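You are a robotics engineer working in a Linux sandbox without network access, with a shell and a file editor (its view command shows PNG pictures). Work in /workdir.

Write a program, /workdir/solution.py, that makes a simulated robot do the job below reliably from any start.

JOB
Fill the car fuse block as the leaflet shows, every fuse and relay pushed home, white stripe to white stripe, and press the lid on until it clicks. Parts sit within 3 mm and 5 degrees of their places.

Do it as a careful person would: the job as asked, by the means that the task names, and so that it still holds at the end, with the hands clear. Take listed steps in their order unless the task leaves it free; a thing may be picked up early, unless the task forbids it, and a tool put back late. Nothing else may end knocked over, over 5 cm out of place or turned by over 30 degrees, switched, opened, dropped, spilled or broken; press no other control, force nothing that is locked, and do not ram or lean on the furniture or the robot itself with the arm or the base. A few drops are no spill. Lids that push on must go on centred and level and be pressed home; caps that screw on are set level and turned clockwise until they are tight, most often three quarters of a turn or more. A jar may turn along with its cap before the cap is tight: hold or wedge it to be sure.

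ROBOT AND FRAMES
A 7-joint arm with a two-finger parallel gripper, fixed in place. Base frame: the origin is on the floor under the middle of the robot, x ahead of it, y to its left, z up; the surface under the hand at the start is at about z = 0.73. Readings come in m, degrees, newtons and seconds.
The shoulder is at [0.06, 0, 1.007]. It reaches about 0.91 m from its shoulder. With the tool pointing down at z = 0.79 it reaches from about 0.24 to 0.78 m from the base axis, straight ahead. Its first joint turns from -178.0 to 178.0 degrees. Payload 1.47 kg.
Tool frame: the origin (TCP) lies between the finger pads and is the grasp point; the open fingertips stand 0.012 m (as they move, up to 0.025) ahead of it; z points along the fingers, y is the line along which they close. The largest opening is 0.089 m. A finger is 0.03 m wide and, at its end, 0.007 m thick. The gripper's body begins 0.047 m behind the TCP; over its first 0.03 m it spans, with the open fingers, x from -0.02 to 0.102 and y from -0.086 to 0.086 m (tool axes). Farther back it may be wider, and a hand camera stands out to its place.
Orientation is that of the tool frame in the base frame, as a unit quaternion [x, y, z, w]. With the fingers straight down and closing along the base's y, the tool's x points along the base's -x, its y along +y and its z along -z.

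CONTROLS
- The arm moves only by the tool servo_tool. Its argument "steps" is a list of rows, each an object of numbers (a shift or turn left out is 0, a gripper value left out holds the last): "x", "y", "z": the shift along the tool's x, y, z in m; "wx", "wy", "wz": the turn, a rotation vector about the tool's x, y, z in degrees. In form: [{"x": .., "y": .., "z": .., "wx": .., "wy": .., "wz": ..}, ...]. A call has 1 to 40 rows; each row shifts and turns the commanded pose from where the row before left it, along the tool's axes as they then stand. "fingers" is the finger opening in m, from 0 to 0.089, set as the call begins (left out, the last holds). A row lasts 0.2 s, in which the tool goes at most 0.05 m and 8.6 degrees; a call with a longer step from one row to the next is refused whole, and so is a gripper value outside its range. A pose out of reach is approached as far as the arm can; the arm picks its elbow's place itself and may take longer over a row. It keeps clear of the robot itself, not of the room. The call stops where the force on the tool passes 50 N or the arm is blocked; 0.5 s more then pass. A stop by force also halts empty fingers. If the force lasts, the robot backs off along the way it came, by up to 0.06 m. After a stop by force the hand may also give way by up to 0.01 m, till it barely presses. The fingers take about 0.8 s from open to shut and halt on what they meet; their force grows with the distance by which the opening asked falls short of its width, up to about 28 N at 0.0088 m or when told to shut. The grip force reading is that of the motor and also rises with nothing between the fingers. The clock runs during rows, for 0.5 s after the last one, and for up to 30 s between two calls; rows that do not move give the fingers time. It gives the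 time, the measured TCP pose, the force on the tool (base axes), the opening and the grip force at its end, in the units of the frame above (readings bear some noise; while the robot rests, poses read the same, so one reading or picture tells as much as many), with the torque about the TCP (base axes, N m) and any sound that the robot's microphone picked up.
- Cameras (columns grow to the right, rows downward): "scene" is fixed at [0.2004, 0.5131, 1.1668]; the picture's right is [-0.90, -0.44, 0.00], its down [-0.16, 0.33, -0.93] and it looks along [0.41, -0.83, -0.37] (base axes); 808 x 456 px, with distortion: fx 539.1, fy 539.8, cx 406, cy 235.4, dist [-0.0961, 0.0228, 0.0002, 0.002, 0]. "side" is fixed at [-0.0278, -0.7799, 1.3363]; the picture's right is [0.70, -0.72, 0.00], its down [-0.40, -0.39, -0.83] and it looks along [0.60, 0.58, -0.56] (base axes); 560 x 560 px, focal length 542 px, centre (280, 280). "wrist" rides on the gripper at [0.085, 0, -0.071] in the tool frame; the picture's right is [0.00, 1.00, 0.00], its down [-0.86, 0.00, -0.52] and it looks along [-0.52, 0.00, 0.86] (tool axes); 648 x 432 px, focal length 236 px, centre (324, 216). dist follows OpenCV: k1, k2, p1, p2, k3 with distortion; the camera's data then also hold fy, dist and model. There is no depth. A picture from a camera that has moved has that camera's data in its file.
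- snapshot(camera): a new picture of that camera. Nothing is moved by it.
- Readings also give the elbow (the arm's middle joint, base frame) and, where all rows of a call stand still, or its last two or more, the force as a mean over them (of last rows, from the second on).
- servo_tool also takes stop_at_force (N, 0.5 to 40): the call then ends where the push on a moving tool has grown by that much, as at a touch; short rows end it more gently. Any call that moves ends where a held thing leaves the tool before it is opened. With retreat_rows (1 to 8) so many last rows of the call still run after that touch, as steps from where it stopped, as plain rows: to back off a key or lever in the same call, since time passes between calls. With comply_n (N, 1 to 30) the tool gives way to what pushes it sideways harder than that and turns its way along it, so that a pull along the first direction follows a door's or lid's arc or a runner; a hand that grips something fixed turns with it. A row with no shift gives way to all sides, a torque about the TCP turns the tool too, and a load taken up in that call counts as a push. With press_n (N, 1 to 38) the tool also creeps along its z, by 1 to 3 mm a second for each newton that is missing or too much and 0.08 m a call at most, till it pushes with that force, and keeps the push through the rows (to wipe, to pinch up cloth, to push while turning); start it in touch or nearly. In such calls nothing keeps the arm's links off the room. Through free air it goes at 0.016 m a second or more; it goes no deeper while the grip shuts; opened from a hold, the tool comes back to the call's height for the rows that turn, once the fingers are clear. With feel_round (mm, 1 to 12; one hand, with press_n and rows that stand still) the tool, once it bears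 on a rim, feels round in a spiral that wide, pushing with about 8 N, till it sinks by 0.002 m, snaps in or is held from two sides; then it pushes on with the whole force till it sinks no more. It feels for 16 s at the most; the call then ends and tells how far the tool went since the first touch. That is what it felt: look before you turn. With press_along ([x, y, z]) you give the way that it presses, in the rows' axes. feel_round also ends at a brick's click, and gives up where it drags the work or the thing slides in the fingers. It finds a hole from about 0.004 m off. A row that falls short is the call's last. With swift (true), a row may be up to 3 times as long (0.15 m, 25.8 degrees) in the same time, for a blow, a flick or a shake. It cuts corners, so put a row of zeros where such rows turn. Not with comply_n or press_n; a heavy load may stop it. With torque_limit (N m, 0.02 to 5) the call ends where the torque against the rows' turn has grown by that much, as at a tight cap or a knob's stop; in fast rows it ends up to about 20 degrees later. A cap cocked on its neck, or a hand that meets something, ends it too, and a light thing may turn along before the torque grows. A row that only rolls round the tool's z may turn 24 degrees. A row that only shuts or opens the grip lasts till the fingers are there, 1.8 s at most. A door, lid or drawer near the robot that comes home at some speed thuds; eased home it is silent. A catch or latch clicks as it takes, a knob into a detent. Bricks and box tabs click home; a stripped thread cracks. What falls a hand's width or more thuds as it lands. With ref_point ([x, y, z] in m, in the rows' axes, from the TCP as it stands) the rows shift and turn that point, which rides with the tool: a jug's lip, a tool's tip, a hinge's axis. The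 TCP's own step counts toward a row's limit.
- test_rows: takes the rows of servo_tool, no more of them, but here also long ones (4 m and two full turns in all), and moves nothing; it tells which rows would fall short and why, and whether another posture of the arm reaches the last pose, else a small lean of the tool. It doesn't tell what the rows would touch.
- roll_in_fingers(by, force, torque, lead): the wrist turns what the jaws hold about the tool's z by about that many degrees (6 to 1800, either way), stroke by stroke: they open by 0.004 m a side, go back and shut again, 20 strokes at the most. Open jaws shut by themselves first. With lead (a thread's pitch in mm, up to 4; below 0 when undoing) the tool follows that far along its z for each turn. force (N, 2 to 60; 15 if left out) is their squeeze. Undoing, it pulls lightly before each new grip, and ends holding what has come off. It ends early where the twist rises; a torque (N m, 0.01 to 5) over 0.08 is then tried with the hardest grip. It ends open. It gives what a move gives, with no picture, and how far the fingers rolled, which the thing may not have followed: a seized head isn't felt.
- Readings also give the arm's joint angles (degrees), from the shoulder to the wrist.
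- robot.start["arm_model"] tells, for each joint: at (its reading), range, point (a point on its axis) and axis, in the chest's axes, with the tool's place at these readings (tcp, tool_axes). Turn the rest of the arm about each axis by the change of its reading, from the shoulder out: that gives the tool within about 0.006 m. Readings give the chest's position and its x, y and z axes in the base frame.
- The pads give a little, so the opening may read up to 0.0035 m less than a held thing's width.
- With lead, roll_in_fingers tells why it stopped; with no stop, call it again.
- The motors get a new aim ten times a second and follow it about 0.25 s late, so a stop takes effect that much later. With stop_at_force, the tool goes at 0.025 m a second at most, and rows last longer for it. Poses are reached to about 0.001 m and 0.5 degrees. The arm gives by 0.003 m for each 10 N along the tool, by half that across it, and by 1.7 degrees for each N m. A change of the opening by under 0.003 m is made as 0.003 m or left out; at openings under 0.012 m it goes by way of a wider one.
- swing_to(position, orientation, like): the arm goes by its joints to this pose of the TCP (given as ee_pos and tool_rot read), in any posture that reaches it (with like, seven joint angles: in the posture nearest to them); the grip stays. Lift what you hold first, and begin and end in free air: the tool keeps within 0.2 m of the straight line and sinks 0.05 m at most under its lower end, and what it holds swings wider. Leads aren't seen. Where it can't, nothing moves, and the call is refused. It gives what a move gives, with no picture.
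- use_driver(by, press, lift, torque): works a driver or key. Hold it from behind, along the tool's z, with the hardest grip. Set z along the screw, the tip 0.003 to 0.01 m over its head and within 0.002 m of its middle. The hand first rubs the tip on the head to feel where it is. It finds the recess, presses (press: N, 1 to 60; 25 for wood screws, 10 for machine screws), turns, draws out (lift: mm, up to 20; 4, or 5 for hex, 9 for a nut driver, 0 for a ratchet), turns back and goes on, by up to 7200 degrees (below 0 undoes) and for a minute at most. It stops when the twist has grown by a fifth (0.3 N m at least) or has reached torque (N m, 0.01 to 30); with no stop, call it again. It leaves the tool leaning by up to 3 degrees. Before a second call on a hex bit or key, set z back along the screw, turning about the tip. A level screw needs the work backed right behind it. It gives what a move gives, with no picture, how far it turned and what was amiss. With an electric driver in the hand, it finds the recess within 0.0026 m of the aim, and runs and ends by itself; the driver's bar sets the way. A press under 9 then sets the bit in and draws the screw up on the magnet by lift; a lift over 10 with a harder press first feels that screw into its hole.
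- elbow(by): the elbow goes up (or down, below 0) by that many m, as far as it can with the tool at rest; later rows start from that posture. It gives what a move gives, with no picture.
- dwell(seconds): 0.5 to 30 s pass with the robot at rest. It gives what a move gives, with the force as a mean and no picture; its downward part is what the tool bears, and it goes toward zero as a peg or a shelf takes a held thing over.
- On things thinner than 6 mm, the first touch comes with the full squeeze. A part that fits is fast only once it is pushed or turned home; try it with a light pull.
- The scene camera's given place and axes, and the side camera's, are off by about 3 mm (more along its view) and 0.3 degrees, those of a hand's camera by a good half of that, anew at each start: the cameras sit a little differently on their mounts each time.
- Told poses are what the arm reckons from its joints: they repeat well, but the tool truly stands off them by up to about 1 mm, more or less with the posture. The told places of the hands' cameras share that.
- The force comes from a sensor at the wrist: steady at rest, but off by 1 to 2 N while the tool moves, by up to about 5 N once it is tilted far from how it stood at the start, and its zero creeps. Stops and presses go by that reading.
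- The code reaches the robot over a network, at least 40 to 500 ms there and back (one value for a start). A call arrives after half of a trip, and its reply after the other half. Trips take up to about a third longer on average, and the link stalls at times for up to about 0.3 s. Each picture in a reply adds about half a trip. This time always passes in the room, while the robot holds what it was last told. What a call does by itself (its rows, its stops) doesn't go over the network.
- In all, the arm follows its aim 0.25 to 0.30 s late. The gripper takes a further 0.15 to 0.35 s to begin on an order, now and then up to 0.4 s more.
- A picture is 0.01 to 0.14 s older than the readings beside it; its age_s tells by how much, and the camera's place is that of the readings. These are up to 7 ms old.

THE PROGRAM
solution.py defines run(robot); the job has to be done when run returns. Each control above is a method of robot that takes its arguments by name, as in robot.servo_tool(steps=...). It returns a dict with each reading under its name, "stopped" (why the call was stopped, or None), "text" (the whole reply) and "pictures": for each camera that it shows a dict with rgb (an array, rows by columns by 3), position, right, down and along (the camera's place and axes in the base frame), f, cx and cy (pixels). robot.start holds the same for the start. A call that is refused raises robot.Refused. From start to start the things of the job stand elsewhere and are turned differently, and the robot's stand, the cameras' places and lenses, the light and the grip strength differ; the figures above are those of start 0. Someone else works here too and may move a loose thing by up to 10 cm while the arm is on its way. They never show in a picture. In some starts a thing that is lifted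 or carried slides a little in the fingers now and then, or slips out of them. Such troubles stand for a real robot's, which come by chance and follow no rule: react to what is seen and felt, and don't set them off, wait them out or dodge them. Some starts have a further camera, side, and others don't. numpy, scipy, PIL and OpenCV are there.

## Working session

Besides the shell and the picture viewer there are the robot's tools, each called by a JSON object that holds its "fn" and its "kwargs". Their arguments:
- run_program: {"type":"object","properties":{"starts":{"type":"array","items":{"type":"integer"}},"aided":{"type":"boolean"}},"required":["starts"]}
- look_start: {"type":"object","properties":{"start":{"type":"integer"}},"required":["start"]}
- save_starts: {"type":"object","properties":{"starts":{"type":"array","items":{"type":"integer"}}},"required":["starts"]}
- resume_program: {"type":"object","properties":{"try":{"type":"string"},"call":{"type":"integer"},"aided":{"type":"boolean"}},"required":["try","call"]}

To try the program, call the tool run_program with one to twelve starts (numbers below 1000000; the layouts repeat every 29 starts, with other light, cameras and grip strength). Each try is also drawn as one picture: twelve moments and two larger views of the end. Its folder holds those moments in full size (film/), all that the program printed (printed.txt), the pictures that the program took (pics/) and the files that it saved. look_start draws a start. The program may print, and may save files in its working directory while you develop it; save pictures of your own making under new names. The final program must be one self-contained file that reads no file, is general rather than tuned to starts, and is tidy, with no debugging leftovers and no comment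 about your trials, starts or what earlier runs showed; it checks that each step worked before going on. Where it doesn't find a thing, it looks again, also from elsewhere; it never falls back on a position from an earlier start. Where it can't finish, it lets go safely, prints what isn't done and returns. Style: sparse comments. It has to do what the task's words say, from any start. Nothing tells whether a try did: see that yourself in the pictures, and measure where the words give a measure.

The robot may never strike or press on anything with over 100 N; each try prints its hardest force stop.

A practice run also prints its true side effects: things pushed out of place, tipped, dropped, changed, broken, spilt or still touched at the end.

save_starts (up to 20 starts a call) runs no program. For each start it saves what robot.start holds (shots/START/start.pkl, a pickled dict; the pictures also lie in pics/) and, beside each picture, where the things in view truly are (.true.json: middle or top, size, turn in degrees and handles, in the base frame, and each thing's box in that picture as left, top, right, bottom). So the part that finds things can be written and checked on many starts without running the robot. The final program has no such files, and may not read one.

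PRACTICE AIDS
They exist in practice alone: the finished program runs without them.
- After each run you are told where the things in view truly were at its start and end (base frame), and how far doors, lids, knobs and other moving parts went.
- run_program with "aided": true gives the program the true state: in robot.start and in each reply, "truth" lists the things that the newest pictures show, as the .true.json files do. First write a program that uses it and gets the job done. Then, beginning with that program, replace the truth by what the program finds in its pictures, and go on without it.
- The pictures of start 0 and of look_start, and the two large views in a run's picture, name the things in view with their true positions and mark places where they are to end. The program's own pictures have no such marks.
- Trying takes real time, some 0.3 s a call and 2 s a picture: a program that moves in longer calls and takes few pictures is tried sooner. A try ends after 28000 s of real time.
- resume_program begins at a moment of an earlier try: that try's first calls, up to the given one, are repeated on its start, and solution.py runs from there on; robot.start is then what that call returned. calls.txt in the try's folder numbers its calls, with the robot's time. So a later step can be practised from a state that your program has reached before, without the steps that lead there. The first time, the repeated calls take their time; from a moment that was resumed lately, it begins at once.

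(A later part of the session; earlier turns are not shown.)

View /workdir/tmp/m.png

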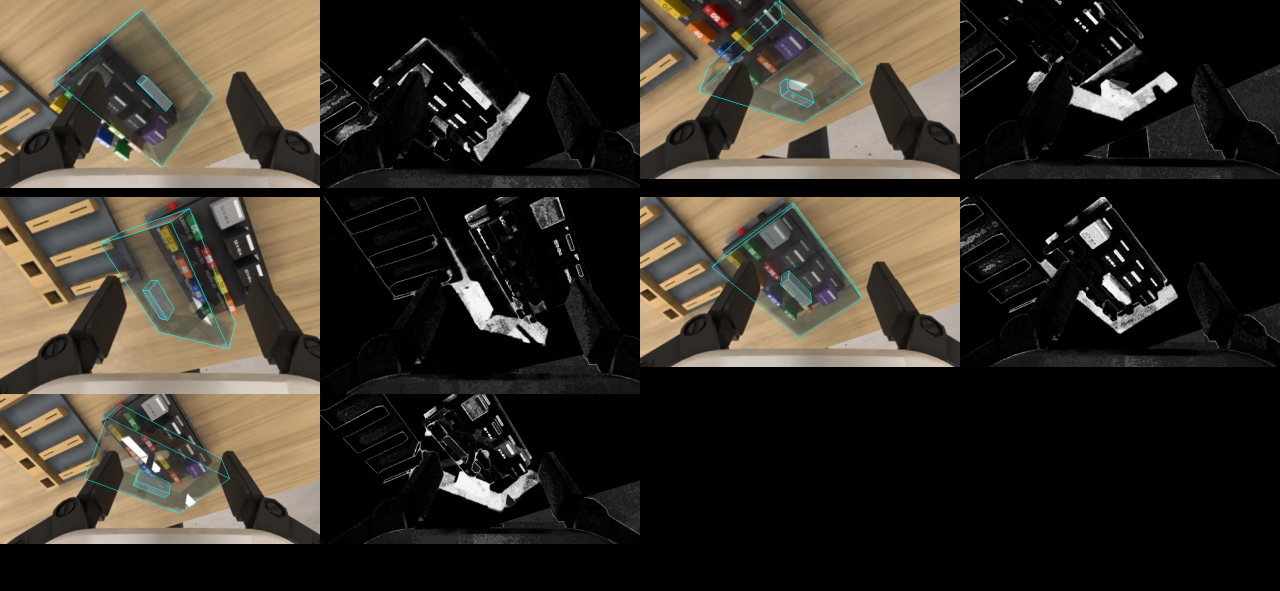

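```bash
cd /workdir && wc -l src/*.py && cat tmp/t42.py && cat src/e_find.py
```

```text
   95 src/a_base.py
   95 src/b_kin.py
  158 src/c_shapes.py
   32 src/c_solids.py
  201 src/d_view.py
  212 src/e_find.py
  285 src/f_plan.py
  194 src/g_arm.py
  228 src/h_bench.py
  290 src/i_job.py
 1790 total
exec(open('/workdir/tmp/load.py').read())
R=Run('lid34')
B=Thing(FUSE_BLOCK,pose([.576,.209,.73],rot(Z,-128)))
known=[B,Thing(BOARD,pose([.497,.427,.73],rot(Z,-45)))]+[Thing(shape_of(k),B.pose@pose(np.array([COLUMNS[c],y,40])*MM),k) for y,ks in LEAFLET for c,k in enumerate(ks)]
def perched(views,known,centre,z):
    grid = lattice(centre, 0.14, 0.005, z + np.arange(0.04, 0.135, 0.005))
    votes = ndimage.gaussian_filter(vote([view.behind(known) for view in views], HANDLE, grid, 1), 1)
    turns = [rot(Z, a) @ rot(X, b) @ rot(Y, c) for a in range(0, 180, 20) for b in (-30, 0, 30) for c in (-20, 0, 20)]
    outline = np.array(box_edges(LID.body, 4, OUTLINE)); out=[]
    for _ in range(3):
        point = grid[np.unravel_index(votes.argmax(), votes.shape)]; v=votes.max()
        votes[np.linalg.norm(grid - point, axis=-1) < 0.03] = 0
        cuts = [view.behind(known).seeking(HANDLE) for view in views]
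        poses, score = fit(cuts, outline, pose(point, turns) @ pose(-LID.middle), (9, 7, 5, 4, 3, 2, 2))
        score *= poses[:, 2, 2] > 0.6
        h=poses[score.argmax()]; about=pose(LID.middle)
        for view in views: view.share=None
        P,S=fit(views, LID.edges, h@about@pose(r=[rot(X,a)@rot(Y,b) for a in (-12,-6,0,6,12) for b in (-4,0,4)])@inv(about), (6,4, 3, 2, 1.5))
        print('  ',point*1000,round(v,2),'handle %.2f t%.0f'%(score.max(),tilt(h)),'lid %.2f'%S.max(),bboxc(Thing(LID,P[S.argmax()]))*1000,round(tilt(P[S.argmax()])),round(yaw(P[S.argmax()])))
        out.append((S.max(),Thing(LID,P[S.argmax()])))
    return max(out,key=lambda t:t[0])[::-1]
_s=View.seeking
def seeking(self,colour):
    rivals = [m for m in (TABLE, RAIL, OTHER, *NAMES) if m != colour]+[TINT]*(colour==HANDLE)*3
    odds = ODDS[colour][self.cell]
    self.share = odds / (odds + ODDS[self.label, self.cell] + 0.3 * ODDS[rivals].sum(0)[self.cell]); return self
if len(sys.argv)>1: View.seeking=seeking
I=[]
for n in (4,10,16,22,28):
    t=[u for u in R.P[n-1]['truth'] if 'lid' in u['name']][0]; c=np.array(t['centre'])+[.02,-.02,0]
    level,s=find_large([R.view(n+1),R.view(n+2)],LID,c,.15,.73); print(t['centre'],t['tilt'],t['yaw'],'level %.2f'%s,level.middle*1000,'%.3f'%apart(level,known))
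    views=[R.view(k) for k in range(n+3,n+6)]
    lid,s=perched(views,known,c,.73)
    v=views[1].around(lid.middle,.09).behind(known).seeking(HANDLE); I+=[wires(v,[lid],1),np.uint8(np.dstack([v.share]*3)*255)]
tile(I,4,(320,260))


# ---------------------------------------------------------------- finding things

def lattice(centre, radius, step, heights):
    """Points (heights, y, x, 3) on a level grid."""
    side = np.arange(-round(radius / step), round(radius / step) + 1) * step
    z, y, x = np.meshgrid(heights, centre[1] + side, centre[0] + side, indexing="ij")
    return np.stack([x, y, z], -1)


def vote(views, colour, points, doubt):
    """How well the pictures that see each point agree on a colour there."""
    total, count = 0, doubt
    for view in views:
        seen = view.sees(points)
        total = total + seen * sample(view.seeking(colour).share, view.project(points)[0])
        count = count + seen
    return np.float32(total / count)


def seen_part(views, shape, poses):
    points = apply_all(poses, shape.edges[::3, :3])
    return np.max([view.sees(points) for view in views], 0).mean(-1)


def find_large(views, shape, centre, radius, table):
    """The best level pose of the block, board or lid, and how well its edges agree."""
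    step, half = 0.005, 30
    plan = np.full((2 * half + 1,) * 2, TABLE)
    cells = lattice((0, 0), half * step, step, [0])[0, ..., :2]
    heights = {}
    for b, material in sorted(shape.pieces, key=lambda piece: piece[0][1, 2]):
        if material not in (OTHER, WHITE):
            plan[((cells >= b[0, :2]) & (cells <= b[1, :2])).all(-1)], heights[material] = material, b[1, 2]
    near = ndimage.binary_dilation(plan != TABLE, iterations=6)
    stamp = np.float32(np.dstack([(plan == m) / (plan == m).sum() - 0.7 * (near & (plan != m)) / (near & (plan != m)).sum()
                                  for m in heights]))
    grid = lattice(centre, radius + half * step, step, [table])[0]
    maps = np.dstack([vote(views, m, grid + z * Z, 0.1) for m, z in heights.items()])
    yaws = np.arange(0, 360, 6)
    stamps = (cv2.warpAffine(stamp, cv2.getRotationMatrix2D((half, half), -float(yaw), 1), plan.shape) for yaw in yaws)
    match = np.array([cv2.matchTemplate(maps, each, cv2.TM_CCORR) for each in stamps])
    peaks = np.argwhere(match == ndimage.maximum_filter(match, 7, mode="wrap"))
    peaks = peaks[np.argsort(-match[tuple(peaks.T)])[:6]]
    poses = np.array([pose(grid[i + half, j + half], rot(Z, yaws[k])) @ pose([x, y, 0])
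                      for k, i, j in peaks for x, y in itertools.product((-0.008, 0, 0.008), repeat=2)])
    poses, score = fit(views, shape.edges[::2], poses, (7, 5, 4, 3, 2), FLAT)
    score *= np.sqrt(seen_part(views, shape, poses) * np.repeat(match[tuple(peaks.T)] / (match.max() + 1e-9), 9).clip(0))
    best, score = fit(views, shape.edges, poses[[score.argmax()]], (3, 2, 1.5, 1.5), FLAT)
    return Thing(shape, best[0]), score[0] * seen_part(views, shape, best)[0]


CUBE_TURNS = Rotation.create_group("O").as_matrix().round()
ALIKE = {FUSE: [np.eye(3), rot(X, 180), rot(Y, 90), rot(Y, -90)], RELAY: CUBE_TURNS}
JOGS = pose(r=[rot(unit(axis), 14) for axis in itertools.product((0, -1, 1), repeat=3)])
SPREAD = {FUSE: [rot(Z, a) @ rot(X, b) @ rot(Y, c) for b, step in ((90, 360), (55, 60), (25, 45))
                 for a in range(0, 360, step) for c in range(0, 180, 30)]
          + [rot(Z, a) @ rot(Y, c) for a in range(0, 180, 30) for c in range(0, 180, 45)],
          RELAY: [rot(Z, a) @ rot(X, b) for b, end in ((0, 90), (30, 360)) for a in range(0, end, 15 + b)]}


def shape_of(colour):
    return RELAY if colour <= PURPLE else FUSE


def close_ups(views, point, colour, others):
    near = [t for t in others if np.linalg.norm(t.middle - point) < (0.25 if t.colour == OTHER else 0.11)]
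    return [cut.behind(near).seeking(colour) for view in views if (cut := view.around(point, 0.034))]


def compare(cuts, part):
    """How much better the pictures are explained with the part, how much of it has its colour, and its pixels."""
    gain, agree, area = 0, 0, 1
    for cut in cuts:
        drawn = cut.behind([part])
        own = drawn.depth < cut.depth
        cell, label, before = cut.cell[own], drawn.label[own], cut.label[own]
        gain += (EVIDENCE[label, cell] - EVIDENCE[before, cell]).sum()
        agree += (EVIDENCE[part.colour, cell[label == part.colour]] > -1.3).sum()
        area += (label == part.colour).sum()
    return gain, agree / area, area


def edge_score(views, thing):
    """The share of a thing's visible edges that the pictures show where they should be."""
    found = [match_edges(view.behind([thing]), thing.shape.edges, thing.pose[None], 1.5)[3:] for view in views]
    offset, strength = map(np.concatenate, zip(*found))
    return strength @ np.exp(-offset ** 2 / 2) / (len(offset) + 5)


def credit(cuts, part):
    gain, agree, area = compare(cuts, part)
    return edge_score(cuts, part) * min(1, agree / 0.7) * np.clip(gain / area / 0.7, 0, 1) * min(1, area / 300)


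def striped(views, part):
    """A relay's pose, turned to the side of its top on which the pictures show the stripe."""
    if part.shape is not RELAY:
        return part.pose
    poses = part.pose @ pose(r=rot(Z, (0, 90, 180, 270)))
    lines = np.array([[(x, y, 25) for x in range(-8, 9, 2)] for y in (9, 10.5, 12, 3, 5)]) * MM
    points = apply_all(poses, lines.reshape(-1, 3)).reshape(4, *lines.shape)
    score = np.array([0.01, 0, 0, 0])
    for view in views:
        facing = unit(view.camera[:3, 3] - points.mean((0, 1, 2))) @ part.pose[:3, 2]
        if facing > 0.15 and view.sees(points).mean() > 0.9:
            light = np.median(np.log(sample(view.rgb, view.project(points)[0])[..., 1] + 10), -1)
            score += (facing - 0.1) * (np.median(light[:, :3], 1) - light[:, 3:].mean(1))
    return poses[score.argmax()]


def plausible(part, others, ground):
    """Whether a part rests on something, with its body inside nothing and its blades no deeper than a slot."""
    (body, blades), over = clearance(*solids([part]), others), ground.over(part)
    return min(body, blades, over) < 0.005 and min(body, over) > -0.004 and (blades > -0.005 or over > 0.005)


def fit_part(cuts, point, colour, others, ground):
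    """The best pose of a fuse or relay near a point, in any attitude."""
    shape = shape_of(colour)
    about = pose(shape.middle)
    outline = shape.edges[shape.edges[:, 15] == OUTLINE]
    poses, score = fit(cuts, outline, pose(point, SPREAD[shape]) @ inv(about), (9, 7, 5, 4, 3, 2, 2))
    best = max(poses[np.argsort(-score)[:8]], key=lambda t: compare(cuts, Thing(shape, t, colour))[0])
    for changes in (pose(r=ALIKE[shape]), JOGS):
        poses, score = fit(cuts, shape.edges, best @ about @ changes @ inv(about), (4, 3, 2, 2, 1.5, 1.5))
        gain = np.array([compare(cuts, Thing(shape, t, colour))[0] for t in poses])
        score += [0.3 * plausible(Thing(shape, t), others, ground) for t in poses]
        best = poses[np.argmax(gain / np.abs(gain).max().clip(1) + score)]
    return Thing(shape, striped(cuts, Thing(shape, best)), colour)


def true_colour(cuts, part):
    rivals = [Thing(part.shape, part.pose, colour) for colour in NAMES if shape_of(colour) is part.shape]
    return max(rivals, key=lambda rival: compare(cuts, rival)[0]).colour


def laid_flat(part, z):
    """The part as it would lie on the table, on the board's floor and on its rails; a fuse's cap props it up."""
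    up = np.abs(part.pose[2, :3]).argmax()
    normal = part.pose[:3, up] * np.sign(part.pose[2, up])
    axis = unit(np.cross(normal, Z))
    turn, height = rot(axis, turn_between(axis, normal, Z)) @ part.pose[:3, :3], np.ptp(part.shape.body[:, up]) / 2
    if part.shape is FUSE and up == 1:
        turn, height = rot(np.cross(turn[:, 2], Z), 2.5) @ turn, 0.004
    return [part.moved(pose(np.r_[part.middle[:2], z + level * MM + height], turn) @ pose(-part.shape.middle))
            for level in (0, BOARD_FLOOR, BOARD_TOP)]


def find_parts(views, wanted, known, centre, radius, ground):
    """Seeks parts of the wanted colours among what the known things leave unexplained."""
    grid = lattice(centre, radius, 0.005, ground.z + np.arange(0.003, 0.08, 0.005))
    drawn = [view.behind(known) for view in views]
    seen = np.array([view.sees(grid) for view in drawn])
    pixels = [np.float32(view.project(grid)[0]) for view in drawn]
    found, open_air = [], ground.room(grid) > 0
    for colour in sorted(set(wanted), reverse=True):
        shares = (view.behind(found).seeking(colour).share for view in drawn)
        votes = sum(sample(share, uv) * each for share, uv, each in zip(shares, pixels, seen)) / (seen.sum(0) + 1)
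        votes = ndimage.gaussian_filter(votes, 0.8 if shape_of(colour) is FUSE else 1.4, mode="nearest")
        votes = (votes - ndimage.grey_opening(votes, (1, 13, 13))) * open_air
        for _ in range(wanted.count(colour) + 2):
            point = grid[np.unravel_index(votes.argmax(), votes.shape)]
            if votes.max() < 0.25 or sum(part.colour == colour for part in found) == wanted.count(colour):
                break
            votes[np.linalg.norm(grid - point, axis=-1) < 0.02] = 0
            if cuts := close_ups(views, point, colour, known + found):
                part = fit_part(cuts, point, colour, known + found, ground)
                if (credit(cuts, part) > 0.4 and true_colour(cuts, part) == colour
                        and plausible(part, known + found, ground)):
                    found.append(next((t for t in laid_flat(part, ground.z) if alike(t.pose, part.pose, 0.002, 5)), part))
    return found


def find_perched_lid(views, known, centre, z):
    """The lid where it rests on other things, found by its handle, and how well the handle agrees."""
    grid = lattice(centre, 0.16, 0.005, z + np.arange(0.04, 0.125, 0.005))
    votes = ndimage.gaussian_filter(vote([view.behind(known) for view in views], HANDLE, grid, 1), 1)
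    point = grid[np.unravel_index(votes.argmax(), votes.shape)]
    cuts = close_ups(views, point, HANDLE, known) or views
    turns = [rot(Z, a) @ rot(X, b) @ rot(Y, c) for a in range(0, 180, 20) for b in (-30, 0, 30) for c in (-20, 0, 20)]
    outline = np.array(box_edges(LID.body, 4, OUTLINE))
    poses, score = fit(cuts, outline, pose(point, turns) @ pose(-LID.middle), (9, 7, 5, 4, 3, 2, 2))
    score *= poses[:, 2, 2] > 0.6
    return Thing(LID, fit(views, LID.edges, poses[[score.argmax()]], (4, 3, 2, 1.5), hold=1)[0][0]), score.max()


class Ground:
    """Where the table is bare, and how far out it stays clear of tall things such as the leaflet."""

    def __init__(self, kin, views, known, z):
        self.kin, self.z = kin, z
        radii = np.arange(0.25, 1.15, 0.01)
        grid = kin.place(np.arange(-180, 181)[:, None], radii, z)
        views = [view.behind(known) for view in views]
        seen = np.any([view.sees(grid) for view in views], 0)
        wood = ndimage.binary_opening(sum(view.sees(grid) * sample(
            np.float32(EVIDENCE[TABLE][view.cell] > -1) - 0.4, view.project(grid)[0]) for view in views) > 0)
        points = grid.reshape(-1, 3)
        taken = clearance(pose(points), 0 * points, known, 0.03).reshape(seen.shape) < 0.03
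        foreign = ndimage.binary_opening(~wood & ~taken, np.ones((7, 9))) & seen & (np.cumsum(wood, 1) > 12)
        foreign = ndimage.binary_opening(foreign, np.ones((4, 3)))
        self.horizon = ndimage.minimum_filter1d(np.where(foreign, radii, 9).min(1), 3)
        self.bare = grid[ndimage.binary_erosion(ndimage.binary_closing(wood, iterations=3), iterations=6)]

    def room(self, points):
        bearing, radius = self.kin.polar(points)
        return np.maximum(self.horizon[np.rint(bearing + 180).astype(int)] - radius, points[..., 2] - self.z - 0.29)

    def over(self, thing):
        return apply(thing.pose, thing.shape.corners)[:, 2].min() - self.z
```

```bash
cd /workdir && cat src/a_base.py src/c_shapes.py src/d_view.py
```

```text
"""Fills the car fuse block as the leaflet shows and presses its lid on."""
import contextlib
import itertools
import re
from collections import Counter, namedtuple

import cv2
import numpy as np
from scipy import ndimage, sparse
from scipy.spatial.transform import Rotation

MM = 0.001
X, Y, Z = np.eye(3)


# ---------------------------------------------------------------- poses

def unit(v):
    v = np.asarray(v, float)
    return v / (np.linalg.norm(v, axis=-1, keepdims=True) + 1e-12)


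def rot(axis, degrees):
    """Rotation matrix (or a stack of them) about a unit axis."""
    a = np.radians(np.asarray(degrees, float))[..., None, None]
    k = np.array([[0, -axis[2], axis[1]], [axis[2], 0, -axis[0]], [-axis[1], axis[0], 0]])
    return np.eye(3) + np.sin(a) * k + (1 - np.cos(a)) * (k @ k)


def pose(p=(0, 0, 0), r=np.eye(3)):
    p, r = np.asarray(p, float), np.asarray(r, float)
    t = np.zeros(np.broadcast_shapes(p.shape[:-1], r.shape[:-2]) + (4, 4))
    t[..., :3, :3], t[..., :3, 3], t[..., 3, 3] = r, p, 1
    return t


def inv(t):
    r = np.swapaxes(t[..., :3, :3], -1, -2)
    return pose(-(r @ t[..., :3, 3:])[..., 0], r)


def apply(t, points):
    return np.asarray(points, float) @ t[:3, :3].T + t[:3, 3]


def apply_all(ts, points):
    return points @ np.swapaxes(ts[..., :3, :3], -1, -2) + ts[..., None, :3, 3]


def shifted(t, d):
    return pose(t[..., :3, 3] + d, t[..., :3, :3])


def turned(point, axis, degrees):
    """The turn about an axis through a point."""
    return pose(point, rot(axis, degrees)) @ pose(-point)


def nudged(t, d):
    """Shifts t by d[:3] and turns it in place by the rotation vector d[3:]."""
    return pose(t[:3, 3] + d[:3], cv2.Rodrigues(np.asarray(d[3:], float))[0] @ t[:3, :3])


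def rotvec(r):
    return Rotation.from_matrix(r).as_rotvec()


def gap(a, b):
    """Distance and angle in degrees between two poses."""
    return np.linalg.norm(a[:3, 3] - b[:3, 3]), np.degrees(np.linalg.norm(rotvec(a[:3, :3].T @ b[:3, :3])))


def alike(a, b, distance, degrees):
    return bool(np.all(np.less(gap(a, b), (distance, degrees))))


def between(a, b, n):
    """The poses after each of n even steps from a to b."""
    s = np.arange(1, n + 1)[:, None] / n
    turns = Rotation.from_rotvec(s * rotvec(a[:3, :3].T @ b[:3, :3])).as_matrix()
    return pose(a[:3, 3] + s * (b - a)[:3, 3], a[:3, :3] @ turns)


def turn_between(axis, a, b):
    """Degrees about axis that take a to b."""
    a = a - (a @ axis)[..., None] * axis
    b = b - (b @ axis)[..., None] * axis
    return np.degrees(np.arctan2(np.cross(a, b) @ axis, (a * b).sum(-1)))


def wrap(degrees):
    return (degrees + 180) % 360 - 180


DOWN = np.diag([-1.0, 1.0, -1.0])


# ---------------------------------------------------------------- colours

(TABLE, RAIL, BASE, BLOCK, TINT, HANDLE, METAL, WHITE,
 GREY, BLACK, PURPLE, GREEN, RED, YELLOW, ORANGE, BLUE, OTHER, BODY) = range(18)
NAMES = dict(zip(range(GREY, OTHER), "grey black purple green red yellow orange blue".split()))
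COLOURS = np.float32([
    (184, 154, 113), (205, 166, 109), (70, 75, 76), (64, 62, 63), (122, 110, 86), (127, 128, 124), (150, 142, 130),
    (228, 222, 216), (155, 152, 153), (46, 44, 44), (110, 68, 137), (44, 146, 61), (197, 35, 28), (227, 185, 16),
    (228, 113, 18), (38, 90, 184)])
GLOSS = (12, 12, 22, 35, 10, 25, 130, 20, 30, 22, 30, 50, 50, 50, 50, 50)
CELLS = (80, 60, 27)


def colour_cell(rgb):
    r, g, b = np.moveaxis(np.log(rgb + 12), -1, 0)
    axes = (np.arcsinh((r - g - 0.08) / 0.15) / 0.08 + 38, np.arcsinh((b - g + 0.1) / 0.25) / 0.09 + 36,
            (r + g + b - 7.5) / 0.36)
    return np.ravel_multi_index([a.astype(int) for a in axes], CELLS, "clip").astype(np.int32)


def colour_odds(n=80000):
    """How likely each colour cell is for each material, under shade, warm bounce light, glare and grain."""
    rng = np.random.default_rng(0)
    odds = []
    for material, (colour, gloss) in enumerate(zip(COLOURS, GLOSS)):
        shaded = rng.random((n, 1)) < (0.1 if material in (TINT, HANDLE) else 0.4)
        darkest = {RAIL: 0.15, BASE: 0.15, GREY: 0.47}.get(material, 0.35)
        light = np.where(shaded, rng.uniform(darkest, 1, (n, 1)), rng.normal(1, 0.12, (n, 1)))
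        warm = 1 + rng.random((n, 1)) * (1.1 - light).clip(material == METAL, 1) * [0.25, 0, -0.35]
        glare = rng.exponential(gloss, (n, 1)) * (rng.random((n, 1)) < 0.5) * [1.03, 1, 0.98]
        rgb = np.hypot(colour * light * warm, glare).clip(0, 252) * rng.normal(1, [0.012, 0.005, 0.025], (n, 3))
        cells = colour_cell((rgb + rng.normal(0, 1.2, (n, 3))).clip(0))
        odds.append(ndimage.gaussian_filter(np.bincount(cells, minlength=np.prod(CELLS)).reshape(CELLS) / n, 0.8))
    stray = ndimage.gaussian_filter(np.mean(odds, 0), 3) + 1e-6
    odds = [each + 0.1 * ndimage.gaussian_filter(each, (3, 3, 1.5)) + 0.02 * stray for each in odds]
    return np.float32(odds + [stray]).reshape(OTHER + 1, -1)


ODDS = colour_odds()
EVIDENCE = np.log(ODDS / (ODDS + ODDS[OTHER]))


# ---------------------------------------------------------------- shapes (sizes in mm)

OUTLINE, PLAIN, LIGHT, DARK = range(4)


def box(*spans):
    """Low and high corner in m; a single number is a half width."""
    return np.array([(-s, s) if np.isscalar(s) else sorted(s) for s in spans]).T * MM


def corners(b):
    return np.array(list(itertools.product(*b.T)))


def edge_points(a, b, step, out, faces, kind):
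    """Rows of point, tangent, outward direction, the two faces' normals and the kind of edge."""
    n = max(1, round(np.linalg.norm(b - a) / (step * MM)))
    return [np.r_[a + (b - a) * (i + 0.5) / n, unit(b - a), out, faces[0], faces[1], kind] for i in range(n)]


def box_edges(b, step, kind=PLAIN):
    rows = []
    for i, s, t in itertools.product(range(3), (0, 1), (0, 1)):
        j, k = (i + 1) % 3, (i + 2) % 3
        ends = b.copy()
        ends[:, j], ends[:, k] = b[s, j], b[t, k]
        faces = np.eye(3)[j] * (2 * s - 1), np.eye(3)[k] * (2 * t - 1)
        rows += edge_points(*ends, step, faces[0] + faces[1], faces, kind)
    return rows


def mark_edges(x, y, half_x, half_y, z, step, kind):
    """Edges of a rectangle on a face that looks along z."""
    rows = []
    for out, along, far, half in ((X, Y, half_x, half_y), (Y, X, half_y, half_x)):
        for side in (out, -out):
            mid = (np.array([x, y, z]) + side * far) * MM
            rows += edge_points(mid - along * half * MM, mid + along * half * MM, step, side, (Z, Z), kind)
    return rows


def blade_edges(b):
    thin = np.argmin(b[1] - b[0])
    return [row for row in box_edges(b, 5) if row[3 + thin] == 0 and row[2] < -MM]


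class Shape:
    def __init__(self, pieces, edges, solids=None):
        self.pieces = pieces
        self.edges = np.array(edges)
        self.solids = np.array([b for b, _ in pieces] if solids is None else solids)
        self.body = self.solids[0]
        self.middle = self.body.mean(0)
        self.corners = np.vstack([corners(b) for b, _ in pieces])


FUSE_BLADES = [box((x - 4, x + 4), 0.4, (-12.4, 0)) for x in (-8.2, 8.2)]
FUSE = Shape([(box(14.6, 3.7, (0, 18.1)), BODY), (box(14.6, 4.3, (18.1, 21.6)), BODY)]
             + [(b, METAL) for b in FUSE_BLADES],
             box_edges(box(14.5, 3.8, (0.1, 21.5)), 5.5, OUTLINE) + sum(map(blade_edges, FUSE_BLADES), []),
             [box(14.6, 4.45, (0, 21.6)), box(12.2, 0.5, (-12.7, 0))])

RELAY_PINS = [(0, 8.4, 3.15, 0.4), (8.4, 0, 0.4, 3.15), (-8.4, 0, 0.4, 3.15), (0, -8, 0.4, 3.15)]
RELAY_BLADES = [box((x - a, x + a), (y - b, y + b), (-11.5, 0)) for x, y, a, b in RELAY_PINS]
RELAY = Shape([(box(14, 14, (0, 25)), BODY), (box(11, (8.5, 12.5), (24, 25.05)), WHITE)]
              + [(b, METAL) for b in RELAY_BLADES],
              box_edges(box(13.8, 13.8, (0.2, 24.8)), 6.5, OUTLINE) + sum(map(blade_edges, RELAY_BLADES), [])
              + mark_edges(0, 10.5, 11, 2, 25, 5, LIGHT),
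              [box(14, 14, (0, 25)), box(9, (-11, 9), (-12, 0))])

COLUMNS = (-63, -21, 21, 63)
RELAY_ROW, FUSE_ROWS, BLOCK_TOP, LEDGE = 36.9, (-4.1, -37.2), 40, 33
FUSE_BLOCK = Shape(
    [(box(85, 59, (0, BLOCK_TOP)), BLOCK), (box(89, 63, (0, LEDGE)), BLOCK), (box(100, 68, (0, 4)), OTHER),
     (box((-99, -85), (-8, 43), (0, 27)), OTHER)]
    + [(box((x - 10, x + 10), (52.5, 56.5), (39, 40.05)), WHITE) for x in COLUMNS],
    mark_edges(0, 0, 85, 59, BLOCK_TOP, 8, PLAIN)
    + sum((mark_edges(x, 54.5, 10.2, 2.1, BLOCK_TOP, 3, LIGHT) for x in COLUMNS), [])
    + sum((mark_edges(x + dx, y, 5.6, 2.1, BLOCK_TOP, 5, LIGHT)
           for x in COLUMNS for y in FUSE_ROWS for dx in (-8.2, 8.2)), [])
    + sum((mark_edges(x + dx, RELAY_ROW + dy, a + 1.6, b + 1.6, BLOCK_TOP, 5, LIGHT)
           for x in COLUMNS for dx, dy, a, b in RELAY_PINS), []),
    [box(89, 63, (0, BLOCK_TOP)), box(100, 68, (0, 6)), box((-100, -85), (-8, 43), (0, 27))])

LID_TOP, HANDLE_TOP = 38, 56
LID = Shape([(box(25, 6, (LID_TOP, HANDLE_TOP)), HANDLE), (box(89.5, 63.5, (0, LID_TOP)), TINT)],
            box_edges(box(89.5, 63.5, (0, LID_TOP)), 8, DARK) + mark_edges(0, 0, 25, 6, HANDLE_TOP, 2.5, PLAIN))

RAILS, SLOTS, HOLE = (-84, -28, 28, 84), (-4, 56), -62
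RAISED = BOARD_FLOOR, BOARD_TOP = 9, 24
BOARD_PIECES = ([(box(85, 107, (0, BOARD_FLOOR)), BASE)]
                + [(box((-24, 76), (y - 8.5, y + 8.5), RAISED), RAIL) for y in RAILS]
                + [(box(x, 102, RAISED), RAIL) for x in ((-80, -73.5), (-50.5, -44))]
                + [(box((-80, -44), y, RAISED), RAIL)
                   for y in ((-102, -95.5), (-72.5, -39.5), (-16.5, 16.5), (39.5, 72.5), (95.5, 102))])
BOARD = Shape(
    BOARD_PIECES,
    box_edges(box(85, 107, (0, BOARD_FLOOR)), 12, DARK) + mark_edges(HOLE, 0, 18, 102, BOARD_TOP, 10, LIGHT)
    + sum((mark_edges(26, y, 50, 8.5, BOARD_TOP, 9, LIGHT) + mark_edges(HOLE, y, 11.6, 11.6, BOARD_TOP, 8, DARK)
           for y in RAILS), [])
    + sum((mark_edges(x, y, 12.6, 1.1, BOARD_TOP, 9, DARK) for x in SLOTS for y in RAILS), []),
    [box(85, 107, (0, 8))] + [b for b, _ in BOARD_PIECES[1:]])


class Thing:
    def __init__(self, shape, at, colour=OTHER):
        self.shape, self.pose, self.colour, self.trusted = shape, at, colour, False

    @property
    def middle(self):
        return apply(self.pose, self.shape.middle)

    def moved(self, to):
        return Thing(self.shape, to, self.colour)


# ---------------------------------------------------------------- pictures

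CAMERA_AXES = rot(Y, -31.16) @ rot(Z, 90)
MOUNT = pose([0.085, 0, -0.071], CAMERA_AXES)
TOLD_MOUNT = pose([0.08654, -0.00098, -0.07104], CAMERA_AXES)
WIDE = 0.0889


def fingertip(width):
    """How far the fingertips stand ahead of the TCP at an opening."""
    return np.sqrt(0.055 ** 2 - (width / 2 - 0.009) ** 2) - 0.03


def finger_boxes(width, steps):
    """Boxes of both fingers from steps of half width, span outward, and span back from the tip."""
    half, tip = width / 2 / MM, fingertip(width) / MM
    return [box(x, (s * (half + c), s * (half + d)), (tip - a, tip - b)) for x, c, d, a, b in steps for s in (1, -1)]


def hand_outline(width):
    boxes = finger_boxes(width, [(15.5, -0.4, 8.6, 0.5, 41), (9, 0, 15, 9, 44), (13, 5, 23, 38, 80), (9, 9, 34, 48, 80),
                                 (9, 9, 50, 58, 90)])
    return Shape([(b, OTHER) for b in boxes + [box((-20, 30), 55, (-47, -70))]], [])


def told_camera(picture):
    axes = np.array([picture["right"], picture["down"], picture["along"]]).T
    return pose(picture["position"], Rotation.from_matrix(axes).as_matrix())


class Eye:
    """The wrist camera, balanced on the table's colour and placed by how it sees the open fingers."""

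    def __init__(self, pictures):
        some = np.vstack([p["rgb"][:380:3, ::3].reshape(-1, 3) for p in pictures]) + 0.5
        r, g, b = some.T
        wood = (r > 90) & (r / b > 1.35) & (r / b < 2.1) & (r / g > 1.08) & (r / g < 1.35)
        self.gain = np.float32(COLOURS[TABLE] / np.median(some[wood], 0) if wood.any() else 1)
        pads = finger_boxes(WIDE, [(14.65, 0.2, 8, 1.2, 33)])
        edges = np.array([row for b in pads for row in box_edges(b, 2, DARK) if row[2] > b[0, 2] + 1e-4])
        shifts = pose(np.array(list(itertools.product((0, -2, 2), repeat=3))) * MM)
        shifts, score = fit([self.view(p, MOUNT) for p in pictures], edges, shifts, (4, 3, 2, 1.5, 1.5), SHIFT)
        self.mount = inv(shifts[np.argmax(score - 20 * np.linalg.norm(shifts[:, :3, 3], axis=1))]) @ MOUNT

    def view(self, picture, camera):
        rgb = cv2.GaussianBlur(picture["rgb"] * self.gain, (0, 0), 0.6)
        return View(rgb, colour_cell(rgb), camera, picture["f"], np.array([picture["cx"], picture["cy"]]) - 0.5,
                    np.full(rgb.shape[:2], 9, np.float32), np.full(rgb.shape[:2], TABLE, np.uint8))

    def develop(self, picture, width):
        tool = told_camera(picture) @ inv(TOLD_MOUNT)
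        return self.view(picture, tool @ self.mount).behind([Thing(hand_outline(width), tool)])


class View:
    """A picture with its camera, and the depth and material of the known things in it."""

    def __init__(self, rgb, cell, camera, f, centre, depth, label):
        self.rgb, self.cell, self.camera, self.f, self.centre = rgb, cell, camera, f, centre
        self.depth, self.label, self.share = depth, label, None

    def project(self, points):
        p = (points - self.camera[:3, 3]) @ self.camera[:3, :3]
        return self.centre + self.f * p[..., :2] / np.maximum(p[..., 2:], 0.005), p[..., 2]

    def sees(self, points, slack=0.002):
        uv, z = self.project(points)
        h, w = self.depth.shape
        u, v = np.rint(uv[..., 0]).astype(int), np.rint(uv[..., 1]).astype(int)
        inside = (u > 1) & (u < w - 2) & (v > 1) & (v < h - 2) & (z > 0.02)
        return inside & (z < self.depth[v.clip(0, h - 1), u.clip(0, w - 1)] + slack)

    def window(self, points):
        uv, z = self.project(points)
        size = self.depth.shape[::-1]
        low, high = np.clip(uv.min(0), 0, size).astype(int), np.clip(uv.max(0) + 2, 0, size).astype(int)
        return (low, high) if z.max() > 0.01 and (high - low).min() > 0 else None

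    def around(self, point, radius):
        """The piece of the picture that shows a ball, or None."""
        window = self.window(point + corners(np.array([[-1.0] * 3, [1.0] * 3])) * radius)
        if window is None or (window[1] - window[0]).min() < 12:
            return None
        low, high = window
        cut = np.s_[low[1]:high[1], low[0]:high[0]]
        return View(self.rgb[cut].copy(), self.cell[cut], self.camera, self.f, self.centre - low,
                    self.depth[cut], self.label[cut])

    def behind(self, things):
        """The same picture with these things drawn into its depth and material."""
        depth, label = self.depth.copy(), self.label.copy()
        for thing in things:
            t = thing.pose
            if self.window(apply(t, thing.shape.corners)) is None:
                continue
            local = (inv(t) @ self.camera).astype(np.float32)
            for b, material in thing.shape.pieces:
                window = self.window(apply(t, corners(b)))
                if window is None:
                    continue
                low, high = window
                u, v = (((np.arange(low[i], high[i]) - self.centre[i]) / self.f).astype(np.float32) for i in (0, 1))
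                near, far = np.float32(0), np.float32(9)
                for row, ends in zip(local, b.T.astype(np.float32)):
                    slope = 1 / (row[0] * u + (row[1] * v + row[2])[:, None] + np.float32(1e-12))
                    a, c = (ends[0] - row[3]) * slope, (ends[1] - row[3]) * slope
                    near, far = np.maximum(near, np.minimum(a, c)), np.minimum(far, np.maximum(a, c))
                cut = np.s_[low[1]:high[1], low[0]:high[0]]
                hit = (near < far) & (near < depth[cut])
                depth[cut][hit], label[cut][hit] = near[hit], thing.colour if material == BODY else material
        return View(self.rgb, self.cell, self.camera, self.f, self.centre, depth, label)

    def seeking(self, colour):
        """Notes for each pixel how far this colour explains it better than what is known to be there."""
        rivals = [m for m in (TABLE, RAIL, OTHER, *NAMES) if m != colour and {m, colour} != {BLACK, BLOCK}]
        odds = ODDS[colour][self.cell]
        self.share = odds / (odds + ODDS[self.label, self.cell] + 0.3 * ODDS[rivals].sum(0)[self.cell])
        return self


def sample(image, uv):
    flat = uv.reshape(-1, uv.shape[-2], 2).astype(np.float32)
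    rows = [cv2.remap(image, flat[i:i + 30000], None, cv2.INTER_LINEAR, borderMode=cv2.BORDER_REPLICATE)
            for i in range(0, len(flat), 30000)]
    return np.concatenate(rows).reshape(uv.shape[:-1] + image.shape[2:])


def match_edges(view, edges, poses, reach):
    """Seeks each visible model edge along its normal, up to reach pixels away.

    Gives for each: the pose's index, the point, its pixels per metre of shift, the offset found, and its strength.
    """
    turn = np.swapaxes(poses[:, :3, :3], 1, 2)
    points = apply_all(poses, edges[:, :3])
    rays = edges[:, :3] - apply_all(inv(poses), view.camera[None, :3, 3])
    front = [(rays * edges[:, i:i + 3]).sum(-1) < 0 for i in (9, 12)]
    flat = (edges[:, 9:12] == edges[:, 12:15]).all(1)
    crease = front[0] & front[1] & ~flat
    h, e = np.nonzero((front[0] | front[1]) & ~(crease & (edges[:, 15] != OUTLINE)) & view.sees(points))
    if not len(h):
        return h, np.zeros((0, 3)), np.zeros((0, 3)), np.zeros(0), np.zeros(0)
    points, kind = points[h, e], np.where(crease[h, e], PLAIN, edges[e, 15])[:, None]
    plane = np.cross(rays[h, e], edges[e, 3:6])
    plane *= np.where((plane * edges[e, 6:9]).sum(1) < 0, -1, 1)[:, None]
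    plane = np.einsum("ni,nij->nj", plane, turn[h])
    normal = plane @ view.camera[:3, :2]
    length = np.linalg.norm(normal, axis=1, keepdims=True) + 1e-12
    uv, z = view.project(points)
    steps = np.arange(-np.ceil(reach) - 2, np.ceil(reach) + 3)
    line = uv[:, None] + steps[:, None] * (normal / length)[:, None]
    colour = np.sqrt(sample(view.rgb, line) + 8)
    change = colour[:, 2:] - colour[:, :-2]
    size = np.sqrt((change ** 2).sum(-1))
    rise = change.sum(-1) * 0.58
    size = np.where(kind == LIGHT, -rise, np.where(kind == DARK, rise, size))
    before, here, after = size[:, :-2], size[:, 1:-1], size[:, 2:]
    strength = np.where((here >= before) & (here >= after) & (here > 0), here ** 2 / (here ** 2 + 1), 0)
    if view.share is not None:
        share = sample(view.share, line)
        inner, outer = share[:, :-4], share[:, 4:]
        strength *= np.where(kind == OUTLINE, 0.15 + 0.85 * inner * (1 - 0.8 * outer),
                             np.where(crease[h, e, None], 0.1 + 0.5 * inner * outer, 0.6))
    best = (strength * np.exp(-0.7 * (steps[2:-2] / reach) ** 2)).argmax(1)
    pick = np.arange(len(best)), best
    bend = np.minimum(before[pick] - 2 * here[pick] + after[pick], -1e-6)
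    offset = steps[2:-2][best] + np.clip((before[pick] - after[pick]) / (2 * bend), -0.5, 0.5)
    return h, points, plane / length * (view.f / z)[:, None], offset, strength[pick]


FREE = np.eye(6)
SHIFT = FREE[:3]
LEVEL = FREE[[0, 1, 2, 5]]
FLAT = FREE[[0, 1, 5]]


def fit(views, edges, poses, reaches, freedom=FREE, hold=0.0):
    """Draws a stack of poses onto the pictures' edges; gives them with the share of edges that agree."""
    poses, n = poses.copy(), len(freedom)
    pivot = edges[:, :3].mean(0)
    size = np.linalg.norm(edges[:, :3] - pivot, axis=1).mean()
    gone = np.zeros((len(poses), n))
    for reach in reaches:
        middle = apply_all(poses, pivot[None])[:, 0]
        found = zip(*(match_edges(view, edges, poses, reach) for view in views))
        h, points, slope, offset, strength = map(np.concatenate, found)
        rows = np.c_[slope, np.cross(points - middle[h], slope) / size] @ freedom.T * MM
        owner = sparse.csr_matrix((np.ones(len(h)), (h, np.arange(len(h)))), (len(poses), len(h)))
        left = offset
        for scale in (reach, reach / 2, reach / 4):
            weighted = rows * (strength / (1 + (left / scale) ** 2))[:, None]
            normal = (owner @ (weighted[:, :, None] * rows[:, None]).reshape(-1, n * n)).reshape(-1, n, n)
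            pull = owner @ (weighted * offset[:, None]) - hold * gone
            step = np.linalg.solve(normal + (0.3 + hold) * np.eye(n), pull[..., None])[..., 0]
            left = offset - (rows * step[h]).sum(1)
        gone += step
        step = step @ freedom * MM
        poses[:, :3, :3] = Rotation.from_rotvec(step[:, 3:] / size).as_matrix() @ poses[:, :3, :3]
        poses[:, :3, 3] = middle + step[:, :3] - poses[:, :3, :3] @ pivot
    return poses, owner @ (strength * np.exp(-left ** 2 / 2)) / (owner @ np.ones(len(h)) + 5)
```

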